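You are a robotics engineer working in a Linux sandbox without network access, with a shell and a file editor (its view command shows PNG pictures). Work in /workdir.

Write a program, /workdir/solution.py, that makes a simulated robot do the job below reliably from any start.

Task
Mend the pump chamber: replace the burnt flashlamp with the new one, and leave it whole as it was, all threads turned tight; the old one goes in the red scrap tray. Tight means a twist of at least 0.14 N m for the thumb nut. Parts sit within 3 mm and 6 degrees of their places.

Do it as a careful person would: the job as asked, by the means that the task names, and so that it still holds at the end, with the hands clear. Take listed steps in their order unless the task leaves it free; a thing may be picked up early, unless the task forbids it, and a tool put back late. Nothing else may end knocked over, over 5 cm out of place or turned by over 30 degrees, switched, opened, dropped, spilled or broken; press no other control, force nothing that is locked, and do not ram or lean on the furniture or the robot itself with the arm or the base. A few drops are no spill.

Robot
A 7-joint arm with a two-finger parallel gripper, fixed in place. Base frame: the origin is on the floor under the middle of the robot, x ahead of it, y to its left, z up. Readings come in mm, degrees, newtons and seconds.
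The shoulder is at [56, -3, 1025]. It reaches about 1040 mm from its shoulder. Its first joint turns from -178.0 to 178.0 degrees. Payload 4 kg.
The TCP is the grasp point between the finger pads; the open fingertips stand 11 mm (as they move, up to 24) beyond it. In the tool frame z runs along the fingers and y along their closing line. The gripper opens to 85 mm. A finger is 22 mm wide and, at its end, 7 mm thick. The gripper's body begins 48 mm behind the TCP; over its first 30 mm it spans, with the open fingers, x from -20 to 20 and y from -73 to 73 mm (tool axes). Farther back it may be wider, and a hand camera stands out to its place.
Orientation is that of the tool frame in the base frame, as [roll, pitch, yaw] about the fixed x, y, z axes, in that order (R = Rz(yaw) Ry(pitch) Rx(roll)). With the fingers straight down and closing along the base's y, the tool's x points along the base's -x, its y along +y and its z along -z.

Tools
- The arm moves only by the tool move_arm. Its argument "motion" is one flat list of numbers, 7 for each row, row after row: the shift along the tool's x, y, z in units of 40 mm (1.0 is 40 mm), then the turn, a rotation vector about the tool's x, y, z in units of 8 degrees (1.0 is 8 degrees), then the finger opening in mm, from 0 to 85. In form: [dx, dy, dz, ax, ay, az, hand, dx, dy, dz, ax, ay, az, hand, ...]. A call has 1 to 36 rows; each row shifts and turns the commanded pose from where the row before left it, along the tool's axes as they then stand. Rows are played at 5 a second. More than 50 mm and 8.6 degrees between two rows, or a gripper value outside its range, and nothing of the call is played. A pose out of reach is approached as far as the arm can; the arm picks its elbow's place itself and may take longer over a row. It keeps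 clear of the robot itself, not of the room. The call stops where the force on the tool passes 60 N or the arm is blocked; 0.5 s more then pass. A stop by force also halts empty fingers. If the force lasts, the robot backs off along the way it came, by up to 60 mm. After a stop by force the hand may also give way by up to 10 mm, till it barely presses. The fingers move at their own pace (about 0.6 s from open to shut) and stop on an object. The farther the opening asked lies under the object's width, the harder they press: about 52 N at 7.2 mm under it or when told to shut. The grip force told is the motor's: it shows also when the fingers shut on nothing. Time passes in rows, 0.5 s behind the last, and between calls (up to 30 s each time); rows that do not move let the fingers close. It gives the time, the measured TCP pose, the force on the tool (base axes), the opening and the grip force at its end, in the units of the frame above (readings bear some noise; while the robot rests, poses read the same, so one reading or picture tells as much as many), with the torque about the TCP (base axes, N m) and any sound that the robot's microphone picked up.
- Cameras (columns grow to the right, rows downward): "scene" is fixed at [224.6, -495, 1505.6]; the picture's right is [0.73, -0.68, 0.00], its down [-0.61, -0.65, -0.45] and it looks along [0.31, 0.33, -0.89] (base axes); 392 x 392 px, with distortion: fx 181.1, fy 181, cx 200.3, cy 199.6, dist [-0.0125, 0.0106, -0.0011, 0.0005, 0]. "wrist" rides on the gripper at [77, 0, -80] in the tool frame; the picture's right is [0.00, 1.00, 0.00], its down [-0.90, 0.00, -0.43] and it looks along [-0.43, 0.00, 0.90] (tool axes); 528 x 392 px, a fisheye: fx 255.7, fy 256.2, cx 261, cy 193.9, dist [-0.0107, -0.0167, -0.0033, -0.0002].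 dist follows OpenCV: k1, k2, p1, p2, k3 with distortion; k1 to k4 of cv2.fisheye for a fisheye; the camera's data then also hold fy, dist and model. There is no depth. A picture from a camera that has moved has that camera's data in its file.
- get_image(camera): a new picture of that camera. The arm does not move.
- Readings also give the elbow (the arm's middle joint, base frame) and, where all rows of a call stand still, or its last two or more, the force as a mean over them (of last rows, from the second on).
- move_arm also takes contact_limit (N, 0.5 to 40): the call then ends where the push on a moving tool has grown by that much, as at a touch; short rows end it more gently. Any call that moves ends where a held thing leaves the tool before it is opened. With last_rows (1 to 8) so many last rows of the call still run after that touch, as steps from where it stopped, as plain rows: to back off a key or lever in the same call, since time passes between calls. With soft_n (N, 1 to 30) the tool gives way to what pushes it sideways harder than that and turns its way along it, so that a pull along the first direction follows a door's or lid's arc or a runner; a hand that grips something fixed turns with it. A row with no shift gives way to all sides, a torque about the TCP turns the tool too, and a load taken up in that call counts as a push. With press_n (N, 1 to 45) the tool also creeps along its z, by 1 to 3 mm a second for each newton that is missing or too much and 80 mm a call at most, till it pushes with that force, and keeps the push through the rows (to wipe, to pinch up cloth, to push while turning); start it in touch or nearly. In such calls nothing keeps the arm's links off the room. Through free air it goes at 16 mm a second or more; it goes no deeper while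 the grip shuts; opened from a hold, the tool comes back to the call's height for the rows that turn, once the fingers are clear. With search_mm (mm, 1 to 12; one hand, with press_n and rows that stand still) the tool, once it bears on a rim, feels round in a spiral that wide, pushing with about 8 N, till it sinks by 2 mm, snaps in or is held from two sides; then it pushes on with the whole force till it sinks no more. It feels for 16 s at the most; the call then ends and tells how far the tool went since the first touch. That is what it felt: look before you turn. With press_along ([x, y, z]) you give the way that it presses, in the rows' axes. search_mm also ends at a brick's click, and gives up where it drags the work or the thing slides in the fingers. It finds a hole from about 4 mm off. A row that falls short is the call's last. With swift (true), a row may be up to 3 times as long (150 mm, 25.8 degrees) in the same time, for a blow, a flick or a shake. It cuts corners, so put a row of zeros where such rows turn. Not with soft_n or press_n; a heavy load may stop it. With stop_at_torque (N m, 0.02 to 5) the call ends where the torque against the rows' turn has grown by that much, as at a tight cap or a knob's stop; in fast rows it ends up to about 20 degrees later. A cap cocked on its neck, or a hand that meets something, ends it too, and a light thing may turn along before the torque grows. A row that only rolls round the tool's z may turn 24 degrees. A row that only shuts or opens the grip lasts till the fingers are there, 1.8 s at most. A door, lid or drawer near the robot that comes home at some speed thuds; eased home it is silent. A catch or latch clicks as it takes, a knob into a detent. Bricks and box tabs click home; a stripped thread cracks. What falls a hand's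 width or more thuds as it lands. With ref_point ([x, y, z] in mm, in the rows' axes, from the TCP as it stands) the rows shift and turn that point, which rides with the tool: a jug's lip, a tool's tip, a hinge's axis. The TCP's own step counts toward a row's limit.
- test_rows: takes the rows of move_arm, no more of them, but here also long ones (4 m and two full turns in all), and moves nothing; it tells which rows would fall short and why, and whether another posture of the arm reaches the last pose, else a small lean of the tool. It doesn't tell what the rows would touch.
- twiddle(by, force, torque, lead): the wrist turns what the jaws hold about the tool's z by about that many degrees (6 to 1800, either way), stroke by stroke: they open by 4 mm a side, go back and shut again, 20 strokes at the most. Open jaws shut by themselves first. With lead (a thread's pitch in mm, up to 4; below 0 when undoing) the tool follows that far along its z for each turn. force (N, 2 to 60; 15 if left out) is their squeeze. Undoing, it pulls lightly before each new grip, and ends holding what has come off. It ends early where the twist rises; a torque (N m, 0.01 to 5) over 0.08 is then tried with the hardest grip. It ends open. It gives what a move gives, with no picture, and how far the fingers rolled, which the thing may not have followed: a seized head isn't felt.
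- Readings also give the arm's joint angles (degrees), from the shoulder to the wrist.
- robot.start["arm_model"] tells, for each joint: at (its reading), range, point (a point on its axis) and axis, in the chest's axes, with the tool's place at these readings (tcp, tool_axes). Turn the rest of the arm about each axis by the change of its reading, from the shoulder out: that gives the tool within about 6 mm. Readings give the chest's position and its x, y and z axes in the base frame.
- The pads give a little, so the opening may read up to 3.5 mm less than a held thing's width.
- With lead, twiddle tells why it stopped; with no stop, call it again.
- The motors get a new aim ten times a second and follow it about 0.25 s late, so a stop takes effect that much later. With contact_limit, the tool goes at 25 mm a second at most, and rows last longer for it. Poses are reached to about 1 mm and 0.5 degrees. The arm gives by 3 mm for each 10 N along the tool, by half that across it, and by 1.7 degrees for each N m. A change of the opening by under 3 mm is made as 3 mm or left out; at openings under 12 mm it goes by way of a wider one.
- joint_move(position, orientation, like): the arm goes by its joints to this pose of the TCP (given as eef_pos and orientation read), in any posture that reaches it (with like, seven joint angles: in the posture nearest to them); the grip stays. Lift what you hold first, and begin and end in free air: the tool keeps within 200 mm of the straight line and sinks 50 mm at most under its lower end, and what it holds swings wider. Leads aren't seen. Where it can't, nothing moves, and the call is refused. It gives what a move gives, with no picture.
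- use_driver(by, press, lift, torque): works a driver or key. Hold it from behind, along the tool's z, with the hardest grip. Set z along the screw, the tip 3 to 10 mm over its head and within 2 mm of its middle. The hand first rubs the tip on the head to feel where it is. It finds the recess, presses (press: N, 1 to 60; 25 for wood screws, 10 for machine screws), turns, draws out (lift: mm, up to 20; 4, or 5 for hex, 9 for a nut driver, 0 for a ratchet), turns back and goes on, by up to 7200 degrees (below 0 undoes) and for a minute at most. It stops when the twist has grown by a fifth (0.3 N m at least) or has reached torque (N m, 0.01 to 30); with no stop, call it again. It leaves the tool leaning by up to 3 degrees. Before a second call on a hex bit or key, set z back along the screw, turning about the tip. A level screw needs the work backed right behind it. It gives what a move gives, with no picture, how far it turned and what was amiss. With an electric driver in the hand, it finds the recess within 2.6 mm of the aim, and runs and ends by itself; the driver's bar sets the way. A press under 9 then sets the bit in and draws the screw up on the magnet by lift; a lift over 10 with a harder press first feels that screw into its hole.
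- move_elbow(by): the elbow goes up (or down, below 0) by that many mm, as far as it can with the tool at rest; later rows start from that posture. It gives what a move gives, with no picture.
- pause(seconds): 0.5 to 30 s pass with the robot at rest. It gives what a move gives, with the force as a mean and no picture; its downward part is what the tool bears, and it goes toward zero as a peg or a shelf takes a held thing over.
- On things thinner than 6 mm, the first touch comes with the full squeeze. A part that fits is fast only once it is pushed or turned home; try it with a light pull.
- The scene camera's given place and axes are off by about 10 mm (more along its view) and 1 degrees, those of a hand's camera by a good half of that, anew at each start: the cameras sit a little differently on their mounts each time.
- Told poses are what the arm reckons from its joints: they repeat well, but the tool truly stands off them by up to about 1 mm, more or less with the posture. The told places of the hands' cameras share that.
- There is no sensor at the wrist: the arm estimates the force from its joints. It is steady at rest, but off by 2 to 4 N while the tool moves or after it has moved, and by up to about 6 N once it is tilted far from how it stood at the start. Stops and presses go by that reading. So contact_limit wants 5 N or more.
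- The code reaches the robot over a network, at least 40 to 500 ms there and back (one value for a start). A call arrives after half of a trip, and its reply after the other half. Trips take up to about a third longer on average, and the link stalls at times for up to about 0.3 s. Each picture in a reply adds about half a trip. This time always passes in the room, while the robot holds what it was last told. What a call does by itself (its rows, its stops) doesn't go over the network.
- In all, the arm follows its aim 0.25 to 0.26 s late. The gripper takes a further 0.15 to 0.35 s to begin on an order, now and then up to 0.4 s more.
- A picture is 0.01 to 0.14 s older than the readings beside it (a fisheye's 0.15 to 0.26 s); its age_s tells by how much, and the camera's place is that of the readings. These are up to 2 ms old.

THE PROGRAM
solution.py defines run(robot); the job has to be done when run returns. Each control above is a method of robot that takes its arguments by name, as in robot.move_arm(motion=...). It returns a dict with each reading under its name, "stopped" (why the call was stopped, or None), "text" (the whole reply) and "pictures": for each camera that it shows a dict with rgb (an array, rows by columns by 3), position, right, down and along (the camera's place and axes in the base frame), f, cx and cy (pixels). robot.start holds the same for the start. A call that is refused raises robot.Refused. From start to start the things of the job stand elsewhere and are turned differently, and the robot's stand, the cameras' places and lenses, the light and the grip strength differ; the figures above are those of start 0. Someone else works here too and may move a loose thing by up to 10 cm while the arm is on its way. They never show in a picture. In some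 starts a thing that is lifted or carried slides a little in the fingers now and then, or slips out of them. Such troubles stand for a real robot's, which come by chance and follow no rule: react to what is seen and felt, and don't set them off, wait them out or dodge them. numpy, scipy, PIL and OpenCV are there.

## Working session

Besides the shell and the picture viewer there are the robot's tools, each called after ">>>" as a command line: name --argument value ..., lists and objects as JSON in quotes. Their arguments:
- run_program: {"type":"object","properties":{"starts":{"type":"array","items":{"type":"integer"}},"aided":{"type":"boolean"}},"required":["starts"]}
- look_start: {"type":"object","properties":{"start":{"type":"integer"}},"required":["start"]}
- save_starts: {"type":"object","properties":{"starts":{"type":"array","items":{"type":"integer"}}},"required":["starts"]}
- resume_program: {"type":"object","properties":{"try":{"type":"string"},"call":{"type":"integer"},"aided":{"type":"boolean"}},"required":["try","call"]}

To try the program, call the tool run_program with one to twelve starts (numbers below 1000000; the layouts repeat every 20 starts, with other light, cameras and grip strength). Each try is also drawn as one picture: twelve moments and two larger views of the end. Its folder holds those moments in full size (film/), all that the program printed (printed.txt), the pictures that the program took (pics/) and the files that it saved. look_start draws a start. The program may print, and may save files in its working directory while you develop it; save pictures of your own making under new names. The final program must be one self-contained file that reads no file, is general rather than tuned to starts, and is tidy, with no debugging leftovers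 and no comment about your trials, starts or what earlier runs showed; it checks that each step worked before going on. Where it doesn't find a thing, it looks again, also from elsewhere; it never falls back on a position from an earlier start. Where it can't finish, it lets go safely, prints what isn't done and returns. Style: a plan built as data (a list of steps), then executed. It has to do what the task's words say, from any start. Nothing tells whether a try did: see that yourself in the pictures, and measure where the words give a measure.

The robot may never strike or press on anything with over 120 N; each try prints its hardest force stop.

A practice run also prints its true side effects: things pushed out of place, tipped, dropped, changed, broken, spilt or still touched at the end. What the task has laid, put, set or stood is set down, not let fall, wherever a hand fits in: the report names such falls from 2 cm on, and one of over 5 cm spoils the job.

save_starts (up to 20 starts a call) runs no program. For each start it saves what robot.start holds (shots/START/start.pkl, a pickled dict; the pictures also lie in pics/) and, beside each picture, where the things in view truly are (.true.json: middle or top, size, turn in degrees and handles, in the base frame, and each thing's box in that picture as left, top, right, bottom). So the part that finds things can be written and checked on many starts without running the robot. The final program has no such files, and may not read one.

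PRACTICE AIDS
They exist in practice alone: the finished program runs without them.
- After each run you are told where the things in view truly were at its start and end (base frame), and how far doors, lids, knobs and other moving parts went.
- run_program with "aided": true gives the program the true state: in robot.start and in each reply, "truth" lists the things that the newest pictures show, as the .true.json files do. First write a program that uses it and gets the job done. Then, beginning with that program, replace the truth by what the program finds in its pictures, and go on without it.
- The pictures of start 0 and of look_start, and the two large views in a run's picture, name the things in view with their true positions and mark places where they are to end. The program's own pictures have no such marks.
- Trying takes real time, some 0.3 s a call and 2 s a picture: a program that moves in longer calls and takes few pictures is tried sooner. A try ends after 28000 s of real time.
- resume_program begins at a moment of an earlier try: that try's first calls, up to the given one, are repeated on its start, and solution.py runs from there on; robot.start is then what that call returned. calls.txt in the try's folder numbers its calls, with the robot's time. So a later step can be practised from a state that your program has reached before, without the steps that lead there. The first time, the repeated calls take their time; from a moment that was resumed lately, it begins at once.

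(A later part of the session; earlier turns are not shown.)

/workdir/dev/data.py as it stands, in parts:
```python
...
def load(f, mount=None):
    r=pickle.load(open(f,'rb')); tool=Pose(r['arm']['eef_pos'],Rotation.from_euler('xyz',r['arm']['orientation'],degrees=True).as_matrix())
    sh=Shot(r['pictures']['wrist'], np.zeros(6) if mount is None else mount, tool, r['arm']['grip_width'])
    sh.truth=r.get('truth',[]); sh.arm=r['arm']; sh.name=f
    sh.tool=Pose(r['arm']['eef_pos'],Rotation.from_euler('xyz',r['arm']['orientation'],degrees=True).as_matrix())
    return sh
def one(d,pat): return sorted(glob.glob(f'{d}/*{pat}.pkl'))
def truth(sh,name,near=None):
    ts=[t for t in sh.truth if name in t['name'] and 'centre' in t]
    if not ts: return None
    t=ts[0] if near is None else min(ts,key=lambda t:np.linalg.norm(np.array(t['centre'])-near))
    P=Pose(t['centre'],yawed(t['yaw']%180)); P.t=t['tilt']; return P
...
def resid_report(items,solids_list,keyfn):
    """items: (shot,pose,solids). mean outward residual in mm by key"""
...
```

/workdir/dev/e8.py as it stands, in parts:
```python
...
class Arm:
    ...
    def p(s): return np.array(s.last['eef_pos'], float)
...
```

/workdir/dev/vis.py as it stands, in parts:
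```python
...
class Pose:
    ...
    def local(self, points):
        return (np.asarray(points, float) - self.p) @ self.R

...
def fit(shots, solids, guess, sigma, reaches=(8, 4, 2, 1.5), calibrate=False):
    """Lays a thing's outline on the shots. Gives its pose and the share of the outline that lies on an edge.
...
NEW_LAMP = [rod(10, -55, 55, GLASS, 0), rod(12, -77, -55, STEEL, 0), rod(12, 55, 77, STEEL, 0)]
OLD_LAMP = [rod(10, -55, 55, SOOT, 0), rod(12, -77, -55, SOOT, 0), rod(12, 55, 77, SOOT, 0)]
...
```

View /workdir/m2.png

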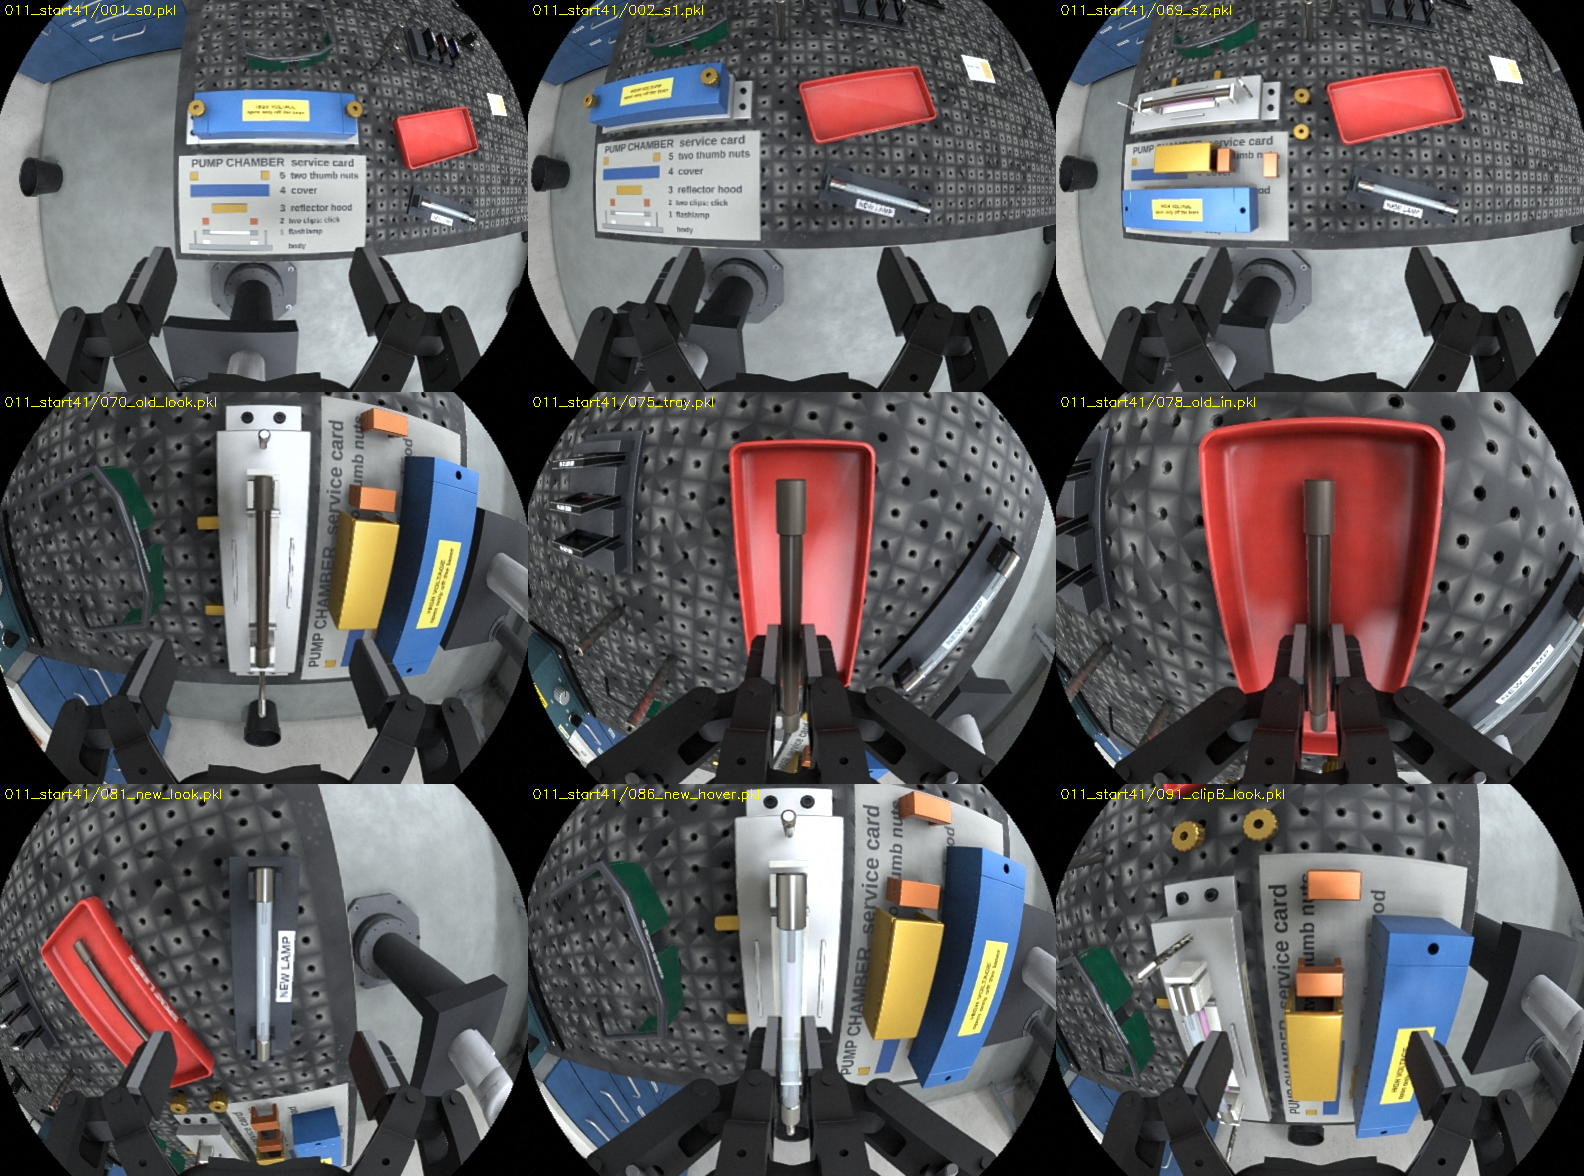

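```bash
cd /workdir/dev && cat > t5.py <<'EOF'
from data import *
M=pickle.load(open('cal.pkl','rb'))
for kind,mod,tn in (('new',NEW_LAMP,'new flash'),('old',OLD_LAMP,'burnt')):
  for sts in (('look','near','open'),('free','done')):
    items=[]
    for s in range(40,52):
        mount,P=M[s]; d=f'../runs/011_start{s}'
        shots=[load(f,mount) for st in sts for f in one(d,f'_{kind}_{st}')]
        if not shots: continue
        T=truth(shots[0],tn); T.p+=P.p-P.p.round(-1)*[0,0,1]-P.p*[1,1,0]
        Q,q=fit(shots,mod,T,[1,1,0.2,0,0,0.5],(4,2,1.5))
        items+=[(sh,Q,mod) for sh in shots]
        print(kind,s,T.local(Q.p).round(1),round(q,2),end=' | ')
    print(); print(kind,sts)
    def key(p):
        r=np.hypot(p[1],p[2])
        if abs(abs(p[0])-77)<0.01: return 'end%+d'%np.sign(p[0])
        if abs(abs(p[0])-55)<0.01: return 'inner%+d r%d'%(np.sign(p[0]),round(r))
        return ('cap%+d'%np.sign(p[0])) if abs(p[0])>55 else 'glass%+d'%np.sign(p[0])
    resid_report(items,None,key)
EOF
python t5.py; python - <<'EOF'
import json,glob,pickle
import numpy as np
for s in range(20):
    t=json.load(open(glob.glob(f'/workdir/shots/{s}/pics/*scene*.true.json')[0]))['things']+json.load(open(glob.glob(f'/workdir/shots/{s}/pics/*wrist*.true.json')[0]))['things']
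    g=lambda n:[(x['centre'][:2],x['yaw']) for x in t if x['name']==n][:1]
    st=pickle.load(open(f'/workdir/shots/{s}/start.pkl','rb'))
    print(s,g('chamber cover'),g('scrap tray'),g('new flashlamp'),np.round(st['eef_pos']))
print(st['arm_model'])
EOF
```

```text
new 40 [-0.6 -0.4 -0.1] 0.88 | new 41 [ 1.1  0.7 -0. ] 0.83 | new 42 [-0.1  0.1 -0.1] 0.76 | new 43 [-0.3  0.6  0. ] 0.92 | new 44 [-0.3 -0.8 -0. ] 0.89 | new 46 [-0.7 -0.2 -0.1] 0.91 | new 47 [-0.6  0.8 -0.1] 0.84 | new 48 [-0.  -0.1 -0.1] 0.87 | new 49 [-1.6  0.3 -0.1] 0.85 | new 50 [ 0.3 -0.8  0.1] 0.84 | new 51 [-0.3 -0.2 -0. ] 0.9 | 
new ('look', 'near', 'open')
   cap+1 408 found 0.79 med 0.20 iqr 0.81
   cap-1 528 found 0.68 med -0.04 iqr 0.69
   end+1 202 found 0.92 med -0.37 iqr 0.80
   end-1 330 found 0.63 med 0.08 iqr 0.94
   glass+1 1424 found 1.00 med -0.08 iqr 0.28
   glass-1 1452 found 1.00 med -0.05 iqr 0.21
   inner+1 r5 284 found 1.00 med 0.11 iqr 0.81
   inner+1 r6 120 found 0.03 med 1.06 iqr 1.00
   inner-1 r6 330 found 0.90 med 0.00 iqr 0.41
new 40 [-0.5 -0.1 -0. ] 0.68 | new 41 [ 0.3  0.3 -0. ] 0.71 | new 42 [ 0.5 -0.3 -0.1] 0.54 | new 43 [-0.2 -0.4 -0. ] 0.73 | new 44 [ 0.  -0.1  0. ] 0.6 | new 46 [-1.3 -0.4  0. ] 0.7 | new 47 [-0.8 -0.4 -0.1] 0.66 | new 49 [-0.7 -0.4 -0.1] 0.59 | new 50 [-0.4 -0.9  0.1] 0.67 | new 51 [ 0.5 -0.2 -0.1] 0.6 | 
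new ('free', 'done')
   cap+1 228 found 0.62 med 0.66 iqr 0.71
   cap-1 320 found 0.47 med 0.11 iqr 1.25
   end+1 112 found 0.71 med -0.21 iqr 0.88
   end-1 200 found 0.68 med 0.13 iqr 0.61
   glass+1 852 found 0.92 med -0.17 iqr 0.74
   glass-1 880 found 0.90 med -0.27 iqr 0.68
   inner+1 r5 160 found 0.99 med 0.18 iqr 0.85
   inner+1 r6 68 found 0.16 med -1.88 iqr 0.28
   inner-1 r6 200 found 0.82 med 0.10 iqr 0.49
old 40 [-0.8 -0.6 -0.2] 0.79 | old 41 [ 0.2  0.7 -0.1] 0.85 | old 42 [-0.3 -0.6 -0.3] 0.82 | old 43 [-0.8 -0.1 -0.1] 0.86 | old 44 [-0.5 -0.6 -0. ] 0.82 | old 46 [-1.7 -0.1 -0.2] 0.86 | old 47 [-1.8  0.1 -0.1] 0.82 | old 48 [-0.6 -0.7 -0.2] 0.86 | old 49 [-1.5 -0.2 -0.3] 0.84 | old 50 [-0.2 -0.3 -0.1] 0.86 | old 51 [-0.6  0.1 -0.2] 0.88 | 
old ('look', 'near', 'open')
   cap+1 412 found 1.00 med 0.44 iqr 0.61
   cap-1 528 found 0.96 med 0.64 iqr 0.63
   end+1 204 found 0.96 med -0.07 iqr 0.53
   end-1 330 found 1.00 med -0.01 iqr 0.18
   glass+1 1364 found 0.99 med -0.36 iqr 0.37
   glass-1 1452 found 0.98 med -0.23 iqr 0.33
   inner+1 r6 120 found 0.97 med 0.90 iqr 0.69
   inner-1 r6 132 found 0.70 med 0.17 iqr 1.29
old 40 [ 0.3 -0.4 -0.2] 0.87 | old 41 [ 2.  -0.4 -0.2] 0.91 | old 42 [ 0.6 -0.6 -0.2] 0.81 | old 43 [ 0.   0.4 -0.2] 0.95 | old 44 [ 1.  -0.6 -0.2] 0.87 | old 46 [-0.9  0.4 -0.2] 0.86 | old 47 [-0.7  0.1 -0.2] 0.91 | old 48 [ 0.2 -0.7 -0.3] 0.9 | old 49 [-0.5 -0.6 -0.2] 0.77 | old 50 [ 1.2 -0.3 -0.2] 0.87 | old 51 [ 0.6  0.4 -0.2] 0.92 | 
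old ('free', 'done')
   cap+1 258 found 1.00 med -0.23 iqr 0.22
   cap-1 352 found 0.97 med -0.28 iqr 0.41
   end+1 121 found 1.00 med -0.36 iqr 0.33
   end-1 220 found 0.95 med -0.07 iqr 0.31
   glass+1 902 found 1.00 med -0.33 iqr 0.23
   glass-1 968 found 0.99 med -0.30 iqr 0.32
   inner+1 r6 78 found 1.00 med -0.40 iqr 0.32
   inner-1 r6 87 found 0.71 med -0.52 iqr 0.33
0 [([560.0, -10.0], -90.0)] [([541.0, -300.0], -69.0)] [([416.0, -298.0], -89.0)] [ 259. -274. 1155.]
1 [([610.0, -60.0], -90.0)] [] [([469.0, -378.0], -104.0)] [ 392.  240. 1155.]
2 [([610.0, -110.0], -90.0)] [([502.0, -106.0], 73.0)] [([603.0, -370.0], -115.0)] [ 376.  -26. 1155.]
3 [([510.0, -110.0], -90.0)] [([501.0, -427.0], -114.0)] [([341.0, -405.0], -87.0)] [ 239. -291. 1155.]
4 [([610.0, -10.0], -90.0)] [] [([473.0, -331.0], -100.0)] [ 375.   36. 1206.]
5 [([660.0, -60.0], -90.0)] [] [([549.0, -338.0], -92.0)] [ 377.   -7. 1155.]
6 [([660.0, -60.0], -90.0)] [] [([497.0, -334.0], -88.0)] [ 375.   35. 1155.]
7 [([610.0, -60.0], -90.0)] [] [([473.0, -345.0], -82.0)] [ 372.   64. 1155.]
8 [([510.0, -10.0], -90.0)] [] [([403.0, -289.0], -95.0)] [ 369.   76. 1188.]
9 [([660.0, -110.0], -90.0)] [([687.0, -373.0], -99.0)] [([513.0, -391.0], -102.0)] [ 394. -236. 1155.]
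10 [([560.0, -10.0], -90.0)] [([432.0, -18.0], -91.0)] [([484.0, -289.0], -65.0)] [ 354.  126. 1253.]
11 [([660.0, -10.0], -90.0)] [([685.0, -301.0], -87.0)] [([536.0, -306.0], -107.0)] [ 411. -207. 1155.]
12 [([660.0, 90.0], -90.0)] [] [([533.0, -176.0], -84.0)] [ 342.  308. 1196.]
13 [([560.0, -110.0], -90.0)] [] [([419.0, -366.0], -95.0)] [ 176. -332. 1195.]
14 [([510.0, 40.0], -90.0)] [([516.0, -276.0], -71.0)] [([388.0, -261.0], -93.0)] [ 369.  -72. 1196.]
15 [([460.0, 90.0], -90.0)] [] [([320.0, -201.0], -86.0)] [ 396.  230. 1155.]
16 [([510.0, 40.0], -90.0)] [] [([398.0, -240.0], -87.0)] [ 359.  287. 1155.]
17 [([660.0, -10.0], -90.0)] [([642.0, -286.0], -109.0)] [([520.0, -269.0], -90.0)] [ 366.  -89. 1155.]
18 [([610.0, -60.0], -90.0)] [] [([484.0, -381.0], -67.0)] [ 360.  108. 1155.]
19 [([560.0, 40.0], -90.0)] [([568.0, -242.0], -82.0)] [([423.0, -255.0], -101.0)] [ 368.  -79. 1155.]
{'at': [-129.73, -28.97, -70.16, 84.54, -28.09, 104.27, -125.3], 'range': [[-175.0, 175.0], [-126.0, 126.0], [-175.0, 175.0], [2.0, 145.0], [-175.0, 175.0], [-117.0, 117.0], [-175.0, 175.0]], 'point': [[60.0, 0.0, -128.4], [55.9, 3.4, 0.0], [116.1, 85.9, 184.0], [186.3, 166.9, 365.2], [308.1, 4.8, 413.8], [367.7, -78.8, 439.9], [368.0, -78.7, 272.5]], 'axis': [[0.0, 0.0, 1.0], [0.7691, -0.6392, 0.0], [-0.3096, -0.3725, -0.8748], [0.787, 0.416, -0.4557], [-0.5607, 0.7903, -0.2469], [0.8155, 0.5788, 0.0008], [-0.0009, 0.0, 1.0]], 'slides': [False, False, False, False, False, False, False], 'tcp': [368.1, -78.7, 130.4], 'tool_axes': [[-1.0, -0.0011, -0.0009], [-0.0011, 1.0, 0.0], [0.0009, 0.0, -1.0]]}
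```

```bash
cd /workdir && grep -h "^tw" runs/012*/log.txt | cut -c1-420 | head -14; echo; grep -h "^tw" runs/011_start49/log.txt | cut -c1-400; echo; grep -h "height error" runs/011_start*/log.txt | awk '{printf "%s %.1f; ", $3,$4}' | fold -w 200; echo; grep -h "left the tool" runs/011_start45/log.txt | cut -c1-400; grep -h "^press" runs/011_start49/log.txt | cut -c1-300
```

```text
tw0.14 141.1 [560.2, 89.1, 1002.0] [-179.9, 0.1, -96.0] F [0.0, 0.6, 1.4] T [-0.08, -0.06, 0.01] w 32.4 0.1 the twist at the wrist rose to the torque asked for ['fingers rolled: 73.0', 'strokes: 3']
tw0.20 154.4 [560.2, 88.9, 1001.9] [-179.9, 0.1, -111.5] F [0.3, -0.2, -0.6] T [-0.19, 0.03, 0.13] w 32.0 0.0 the twist at the wrist rose to the torque asked for ['fingers rolled: 2.0', 'strokes: 2']
tw0.25 166.8 [560.2, 88.8, 1001.9] [-180.0, 0.2, -116.4] F [0.5, -1.6, -0.4] T [0.03, 0.05, 0.0] w 32.0 0.1 the twist at the wrist rose to the torque asked for ['fingers rolled: 2.0', 'strokes: 2']
tw0.30 179.2 [560.1, 88.7, 1001.8] [180.0, 0.3, -127.2] F [1.6, -0.5, -0.2] T [-0.24, 0.11, -0.28] w 32.0 0.1 the twist at the wrist rose to the torque asked for ['fingers rolled: 2.0', 'strokes: 2']
tw0.40 210.9 [559.9, 90.0, 1001.2] [-179.9, 0.5, -73.3] F [1.0, 1.7, -0.2] T [-0.51, 0.15, 0.02] w 32.4 0.0 the twist at the wrist rose to the torque asked for ['fingers rolled: 136.0', 'strokes: 3']
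tw0.50 244.7 [560.1, 88.9, 1001.5] [-179.9, 0.7, -114.9] F [0.1, 0.1, -0.2] T [-0.32, 0.16, 0.09] w 32.4 0.2 it turns too hard, or the strokes slip, at about 0.46 N m ['fingers rolled: 204.0', 'strokes: 4']
tw0.70 288.6 [560.2, 88.4, 1000.4] [-180.0, 1.0, -114.9] F [-1.0, 0.4, -0.8] T [-0.27, -0.17, 0.0] w 32.4 0.0  ['fingers rolled: 360.0', 'strokes: 5']
tw1.00 320.9 [559.9, 88.4, 999.7] [-179.6, 1.3, -114.6] F [0.3, -1.2, -0.8] T [-0.01, 0.0, -0.06] w 32.4 0.1  ['fingers rolled: 360.0', 'strokes: 3']
tw0.14 124.6 [609.7, 39.9, 1000.6] [179.9, 0.3, -35.3] F [0.7, -2.2, 0.5] T [0.44, 0.16, -0.21] w 32.5 0.1 the twist at the wrist rose to the torque asked for ['fingers rolled: 91.0', 'strokes: 3']
tw0.20 136.9 [609.6, 39.9, 1000.1] [179.8, 0.3, -52.3] F [1.3, -1.4, -1.4] T [0.29, 0.17, -0.04] w 33.2 0.0 the twist at the wrist rose to the torque asked for ['fingers rolled: 2.0', 'strokes: 2']
tw0.25 148.9 [609.7, 39.7, 1000.1] [179.8, 0.3, -55.8] F [1.8, -0.1, -1.0] T [0.09, 0.26, 0.13] w 31.9 0.1 the twist at the wrist rose to the torque asked for ['fingers rolled: 1.0', 'strokes: 2']
tw0.30 161.0 [609.8, 39.9, 1000.0] [179.8, 0.4, -64.1] F [2.3, 2.0, -1.5] T [-0.26, 0.4, 0.11] w 31.9 0.1 the twist at the wrist rose to the torque asked for ['fingers rolled: 2.0', 'strokes: 2']
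tw0.40 199.7 [609.7, 39.8, 999.0] [179.9, 0.4, -62.4] F [1.1, -1.0, -0.8] T [0.23, 0.29, 0.1] w 31.9 0.0  ['fingers rolled: 360.0', 'strokes: 4']
tw0.50 237.7 [609.1, 40.4, 997.6] [179.9, 0.8, -61.7] F [1.0, -0.5, 1.0] T [0.19, 0.17, 0.09] w 32.5 0.2  ['fingers rolled: 360.0', 'strokes: 4']

tw 110.8 [660.0, -210.1, 1002.5] [179.5, 0.3, 140.1] F [0.9, -0.9, 1.8] T [0.14, 0.24, 0.14] w 32.5 0.0  ['fingers rolled: -950.0', 'strokes: 6']
tw 180.2 [659.7, -209.9, 1004.5] [179.8, -0.2, 140.3] F [-1.6, -0.2, -0.9] T [0.09, -0.14, 0.02] w 32.5 0.1  ['fingers rolled: -720.0', 'strokes: 5']
tw 231.1 [660.3, -209.4, 1010.2] [-179.9, -0.1, 140.1] F [1.4, -0.3, -0.9] T [0.22, 0.46, -0.18] w 21.5 41.9 it has come off its thread and is still held ['fingers rolled: -540.0', 'strokes: 4']
tw 335.4 [659.8, -11.7, 1003.6] [179.6, -0.6, 169.5] F [0.8, -0.2, 1.0] T [0.03, 0.16, 0.13] w 32.5 0.1  ['fingers rolled: -980.0', 'strokes: 6']
tw 404.6 [660.8, -11.9, 1005.5] [-179.9, -0.3, 169.7] F [1.7, -1.1, 1.4] T [0.27, 0.32, 0.12] w 32.5 0.1  ['fingers rolled: -720.0', 'strokes: 5']
tw 456.4 [660.2, -12.2, 1011.3] [-179.9, 0.0, 169.4] F [0.2, 0.9, -1.0] T [-0.02, 0.2, -0.01] w 22.0 41.0 it has come off its thread and is still held ['fingers rolled: -540.0', 'strokes: 4']
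tw 818.7 [660.7, -11.9, 1005.6] [179.6, -0.4, -170.5] F [-0.1, 0.5, -1.1] T [-0.07, 0.0, 0.06] w 32.5 0.0  ['fingers rolled: 800.0', 'strokes: 5']
tw 890.8 [660.3, -12.0, 1004.3] [179.6, 0.7, -171.1] F [-1.5, 0.1, 0.0] T [0.03, -0.07, 0.03] w 32.5 0.1  ['fingers rolled: 900.0', 'strokes: 6']
tw 951.6 [659.9, -12.0, 1002.2] [-179.9, -0.1, 12.5] F [2.3, -2.1, -0.8] T [0.33, 0.34, 0.03] w 33.1 0.0 the twist at the wrist rose to the torque asked for ['fingers rolled: 451.0', 'strokes: 6']

nutB 0.2; nutA -0.7; cover 0.1; hood 0.1; clipA 0.6; clipB 0.0; old -0.1; new 1.0; nutB -1.4; nutA -1.6; cover 0.3; hood 0.8; clipA 0.8; clipB 1.0; old 0.2; new -0.6; clipB 10.7; nutB -0.5; nutA 0.9; 
cover -0.5; hood 0.1; clipA 0.3; clipB 45.8; old 1.0; new 0.1; nutB -0.5; nutA -0.4; cover 0.4; hood 0.6; clipA -0.6; clipB -0.1; old -0.7; new -0.6; clipB 1.5; clipA 1.5; hood 5.0; nutB -0.7; nutA -1
.5; cover -0.3; hood 0.4; clipA 0.8; clipB -0.9; old 0.1; new -0.8; nutB -1.3; nutA -1.3; cover 0.5; hood 0.5; nutB -1.2; nutA 0.1; cover -0.8; hood 0.7; clipA -0.1; clipB -0.5; old -0.1; new -0.3; cl
ipB 1.6; nutB -0.8; nutA -1.1; cover -0.1; hood 0.1; clipA 0.6; clipB -1.2; old 1.1; new -0.6; clipB 11.1; nutB -1.2; nutA -0.9; cover -0.6; hood 0.1; clipA 0.6; clipB -0.1; old -0.1; new 3.8; nutB -1
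.1; nutA 0.2; cover 0.5; hood -0.7; clipA -0.5; clipB 0.2; old -0.2; new -0.5; clipB 1.1; clipA 0.9; hood 0.3; cover 0.1; nutA 0.1; nutB -2.0; nutA -0.2; cover 2.4; hood -1.3; clipA -1.0; clipB 0.3; o
ld 0.8; new -0.5; clipB 11.2; nutB -0.4; nutA -0.6; cover 0.6; hood 0.1; clipA -0.1; clipB 1.0; old -0.2; new -1.0; 
lift 526.0 [660.0, 4.9, 1003.1] [179.9, 0.0, -89.9] F [1.3, -0.9, -1.1] T [0.0, 0.21, -0.06] w 20.3 0.1 stopped in row 6: the held thing left the tool; the commanded pose is now the measured one ['heard: pop']
press15 642.6 [660.5, -176.1, 975.7] [-179.7, -0.2, -89.9] F [-2.3, 0.4, 13.6] T [0.31, 0.57, 0.01] w 31.9 41.9  
press25 644.8 [660.2, -175.6, 974.6] [-179.7, -0.3, -89.9] F [-3.4, 1.2, 24.6] T [0.37, 0.79, 0.05] w 31.9 41.6  ['heard: snap']
press15 673.4 [661.0, -44.8, 976.2] [179.8, 0.0, -90.1] F [-3.2, 1.1, 14.6] T [0.11, 0.31, 0.18] w 31.9 42.3  
press25 675.5 [660.9, -44.9, 976.2] [180.0, 0.0, -90.0] F [-6.3, 0.6, 24.2] T [0.24, 0.34, 0.15] w 31.9 42.3  
press35 677.7 [660.3, -44.5, 974.9] [-179.6, -0.1, -90.0] F [-7.0, 0.6, 34.9] T [0.39, 0.68, 0.04] w 31.9 42.3  ['heard: snap']
```

```bash
cd /workdir && sed -n '/^def run/,$p' dev/e8.py | head -50; grep -v "^tw\|pic\|^ " runs/012*/log.txt | cut -c1-150 | sed -n '1,40p'
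```

```text
def run(robot):
    a = Arm(robot)
    a.take(robot.joint_move(position=[470, -40, 1185], orientation=list(Rot.from_matrix(down(180, (0, 25, 0))).as_euler('xyz', degrees=True)), like=[0, 0, 0, 70, 0, 80, 0]), 'jm')
    a.snap('s0'); c = a.find('chamber cover')[0]
    def yaw(p):
        a.truth = robot.get_image(camera='wrist')['truth']; f = a.find('thumb nut', p); log('      nut', f)
    P = c + [0, 0, 60]
    a.go(P + [0, 0, 40], 90, hand=36)
    rng = np.random.default_rng(1)
    for k in range(3):
        Q = P + [rng.uniform(-2, 2), rng.uniform(-2, 2), 0]
        a.go(Q + [0, 0, 25], 90, tag=''); a.go(Q, 90, step=10, tag=''); log('E arrive', (a.p - Q).round(1), a.last['orientation'])
        for i in range(4): a.go(Q, 90, tag=''); log('E correct', (a.p - Q).round(1), a.last['orientation'])
        for i in range(2): a.shift([0, 0, 0], tag=''); log('E still', (a.p - Q).round(1), a.last['orientation'])
        for i in range(4): a.shift([0, 0, -2], step=1, still=0, contact_limit=6, tag=''); log('E down', (a.p - Q).round(1), a.last['orientation'])
    p = c + [0, -99, 51]
    a.go(p + [0, 0, 40], 90); a.go(p, 90, step=10); yaw(p)
    a.grip(10); a.take(robot.pause(seconds=1), 'base')
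    for i in range(10):
        a.play([[0, 0, 0, 0, 0, -0.25, 10]] * 2 + [[0]*6+[10]] * 3, 'undo'); yaw(p)
    for i in range(14):
        a.play([[0, 0, 0, 0, 0, 0.25, 10]] * 2 + [[0]*6+[10]] * 3, 'do'); yaw(p)
    a.grip(36); a.shift([0, 0, 40]); p = c + [0, 99, 51]
    a.go(p + [0, 0, 40], 90); a.go(p, 90, step=10); yaw(p)
    a.take(robot.twiddle(by=-90, force=30, lead=-1.0), 'undo'); yaw(p)
    for t in (0.14, 0.2, 0.25, 0.3, 0.4, 0.5, 0.7, 1.0):
        a.take(robot.twiddle(by=360, force=30, lead=1.0, torque=t), 'tw%.2f' % t); yaw(p)
    a.hand = 40; a.shift([0, 0, 40])
    log(robot.test_rows(motion=[0, 0, 0, 0, 0, 0, 85, 0, -10, 0, 0, 0, 0, 85])['text'])
runs/012_start40/log.txt:jm 7.7 [470.3, -39.9, 1185.3] [-179.8, -25.1, -0.1] F [0.5, -0.7, -0.4] T [-0.17, -0.11, 0.11] w 85.1 0.1  
runs/012_start40/log.txt:go 11.5 [559.6, -10.4, 1049.9] [179.9, -0.3, -90.0] F [1.0, 0.7, 0.3] T [-0.38, -0.02, -0.23] w 35.6 0.0  
runs/012_start40/log.txt:E arrive [ 0.6  0.1 -0.1] [179.9, 0.2, -89.9]
runs/012_start40/log.txt:E correct [0.1 0.1 0.4] [-179.8, -0.2, -90.0]
runs/012_start40/log.txt:E correct [-0.   0.1  0.1] [-179.8, -0.2, -90.0]
runs/012_start40/log.txt:E correct [ 0.1 -0.   0.1] [179.7, -0.1, -90.0]
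runs/012_start40/log.txt:E correct [-0.1 -0.1  0.3] [-179.6, 0.2, -90.0]
runs/012_start40/log.txt:E still [-0.  -0.   0.2] [-179.7, 0.2, -90.0]
runs/012_start40/log.txt:E still [-0.  -0.   0.2] [-179.7, 0.2, -90.0]
runs/012_start40/log.txt:E down [ 0.1  0.2 -2.4] [-179.7, 0.2, -90.0]
runs/012_start40/log.txt:E down [-0.1 -1.1 -3.9] [-179.7, 0.2, -90.0]
runs/012_start40/log.txt:E down [-0.6 -0.3 -6.3] [-179.7, 0.2, -90.0]
runs/012_start40/log.txt:E down [-0.8 -0.5 -7.9] [-179.7, 0.2, -90.0]
runs/012_start40/log.txt:E arrive [ 0.6 -0.4 -0.3] [-179.7, 0.3, -90.0]
runs/012_start40/log.txt:E correct [-0.6  0.5  0. ] [179.6, -0.1, -90.0]
runs/012_start40/log.txt:E correct [ 0.5  0.2 -0.5] [-179.9, -0.2, -90.0]
runs/012_start40/log.txt:E correct [ 0.   0.3 -0.1] [-179.9, -0.2, -90.0]
runs/012_start40/log.txt:E correct [-0.5 -0.9 -0.1] [-179.7, 0.2, -90.0]
runs/012_start40/log.txt:E still [-0.5 -0.9 -0.1] [-179.7, 0.2, -90.0]
runs/012_start40/log.txt:E still [-0.5 -0.9 -0.1] [-179.7, 0.2, -90.0]
runs/012_start40/log.txt:E down [-0.4 -1.1 -1.2] [-179.7, 0.2, -90.0]
runs/012_start40/log.txt:E down [-0.4 -1.  -3.2] [-179.8, 0.2, -90.0]
runs/012_start40/log.txt:E down [-0.2 -1.1 -5.6] [-179.8, 0.2, -90.0]
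runs/012_start40/log.txt:E down [-0.1 -0.9 -7.6] [-179.7, 0.2, -90.0]
runs/012_start40/log.txt:E arrive [ 0.1 -1.   1.1] [180.0, -0.2, -90.0]
runs/012_start40/log.txt:E correct [ 0.4  0.2 -0.3] [180.0, -0.2, -89.9]
runs/012_start40/log.txt:E correct [-0.5  0.  -0.4] [-179.9, 0.1, -90.3]
runs/012_start40/log.txt:E correct [-0.5  0.  -0.6] [-179.9, 0.1, -90.3]
runs/012_start40/log.txt:E correct [0.8 0.4 0.4] [-179.9, 0.1, -89.8]
runs/012_start40/log.txt:E still [0.7 0.4 0.4] [-179.9, 0.1, -89.8]
runs/012_start40/log.txt:E still [0.7 0.4 0.4] [-179.9, 0.1, -89.8]
runs/012_start40/log.txt:E down [ 1.2  0.5 -2.3] [179.4, -0.2, -89.8]
runs/012_start40/log.txt:E down [ 0.8  0.7 -3.6] [179.5, -0.2, -89.8]
runs/012_start40/log.txt:E down [ 1.   0.6 -5.7] [179.5, -0.2, -89.8]
runs/012_start40/log.txt:E down [ 1.1  0.6 -7.7] [179.5, -0.2, -89.8]
runs/012_start40/log.txt:go 55.3 [559.4, -109.4, 1040.5] [-179.9, 0.2, -89.7] F [-0.2, 1.4, 0.2] T [-0.39, -0.12, -0.01] w 35.6 0.1  
runs/012_start40/log.txt:go 57.1 [560.0, -108.9, 1001.2] [-179.9, 0.2, -90.2] F [-0.1, 1.3, 0.8] T [-0.38, -0.26, 0.06] w 35.6 0.0  
runs/012_start40/log.txt:grip 59.0 [560.3, -108.9, 1001.7] [-179.8, 0.2, -90.2] F [2.0, 1.2, 1.1] T [-0.45, -0.35, 0.02] w 22.1 38.0  
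runs/012_start40/log.txt:base 60.7 [560.3, -108.9, 1001.6] [-179.8, 0.1, -90.2] F [1.9, 1.2, 2.7] T [-0.32, 0.01, 0.02] w 22.1 38.2  
runs/012_start40/log.txt:undo 62.4 [560.3, -108.9, 1001.6] [-179.9, 0.1, -86.4] F [1.2, 1.1, 0.8] T [-0.45, 0.0, -0.13] w 22.1 38.0  
```

```bash
cd /workdir && df -h . | tail -1; du -sh runs; ls runs/011_start49/pics | head -8; ls runs/011_start49/pics | wc -l; cat runs/011_start49/pics/00[12]_wrist.json | head -c 900; python - <<'EOF'
import pickle,cv2,glob,numpy as np
r=pickle.load(open('/workdir/runs/011_start49/001_s0.pkl','rb'))
for f in sorted(glob.glob('/workdir/runs/011_start49/pics/*wrist.png'))[:3]:
    print(f,np.abs(cv2.imread(f)[:,:,::-1].astype(int)-r['pictures']['wrist']['rgb']).max())
print({k:v for k,v in r['pictures']['wrist'].items() if k!='rgb'})
EOF
```

```text
/dev/vda        252G  3.0G   79G   4% /
1.5G	runs
000_scene.json
000_scene.png
000_wrist.json
000_wrist.png
003_wrist.json
003_wrist.png
005_wrist.json
005_wrist.png
294
/workdir/runs/011_start49/pics/000_wrist.png 181
/workdir/runs/011_start49/pics/003_wrist.png 0
/workdir/runs/011_start49/pics/005_wrist.png 212
{'position': array([ 505.7,  -39.9, 1290.4]), 'right': array([-0.0038, -1.    , -0.0013]), 'down': array([-1.    ,  0.0038,  0.0067]), 'along': array([-0.0067,  0.0013, -1.    ]), 'f': 255.7, 'cx': 261.0, 'cy': 193.9, 'fy': 256.2, 'dist': array([-0.0107, -0.0167, -0.0033, -0.0002]), 'model': 'fisheye', 'age_s': 0.222}cat: 'runs/011_start49/pics/00[12]_wrist.json': No such file or directory
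```

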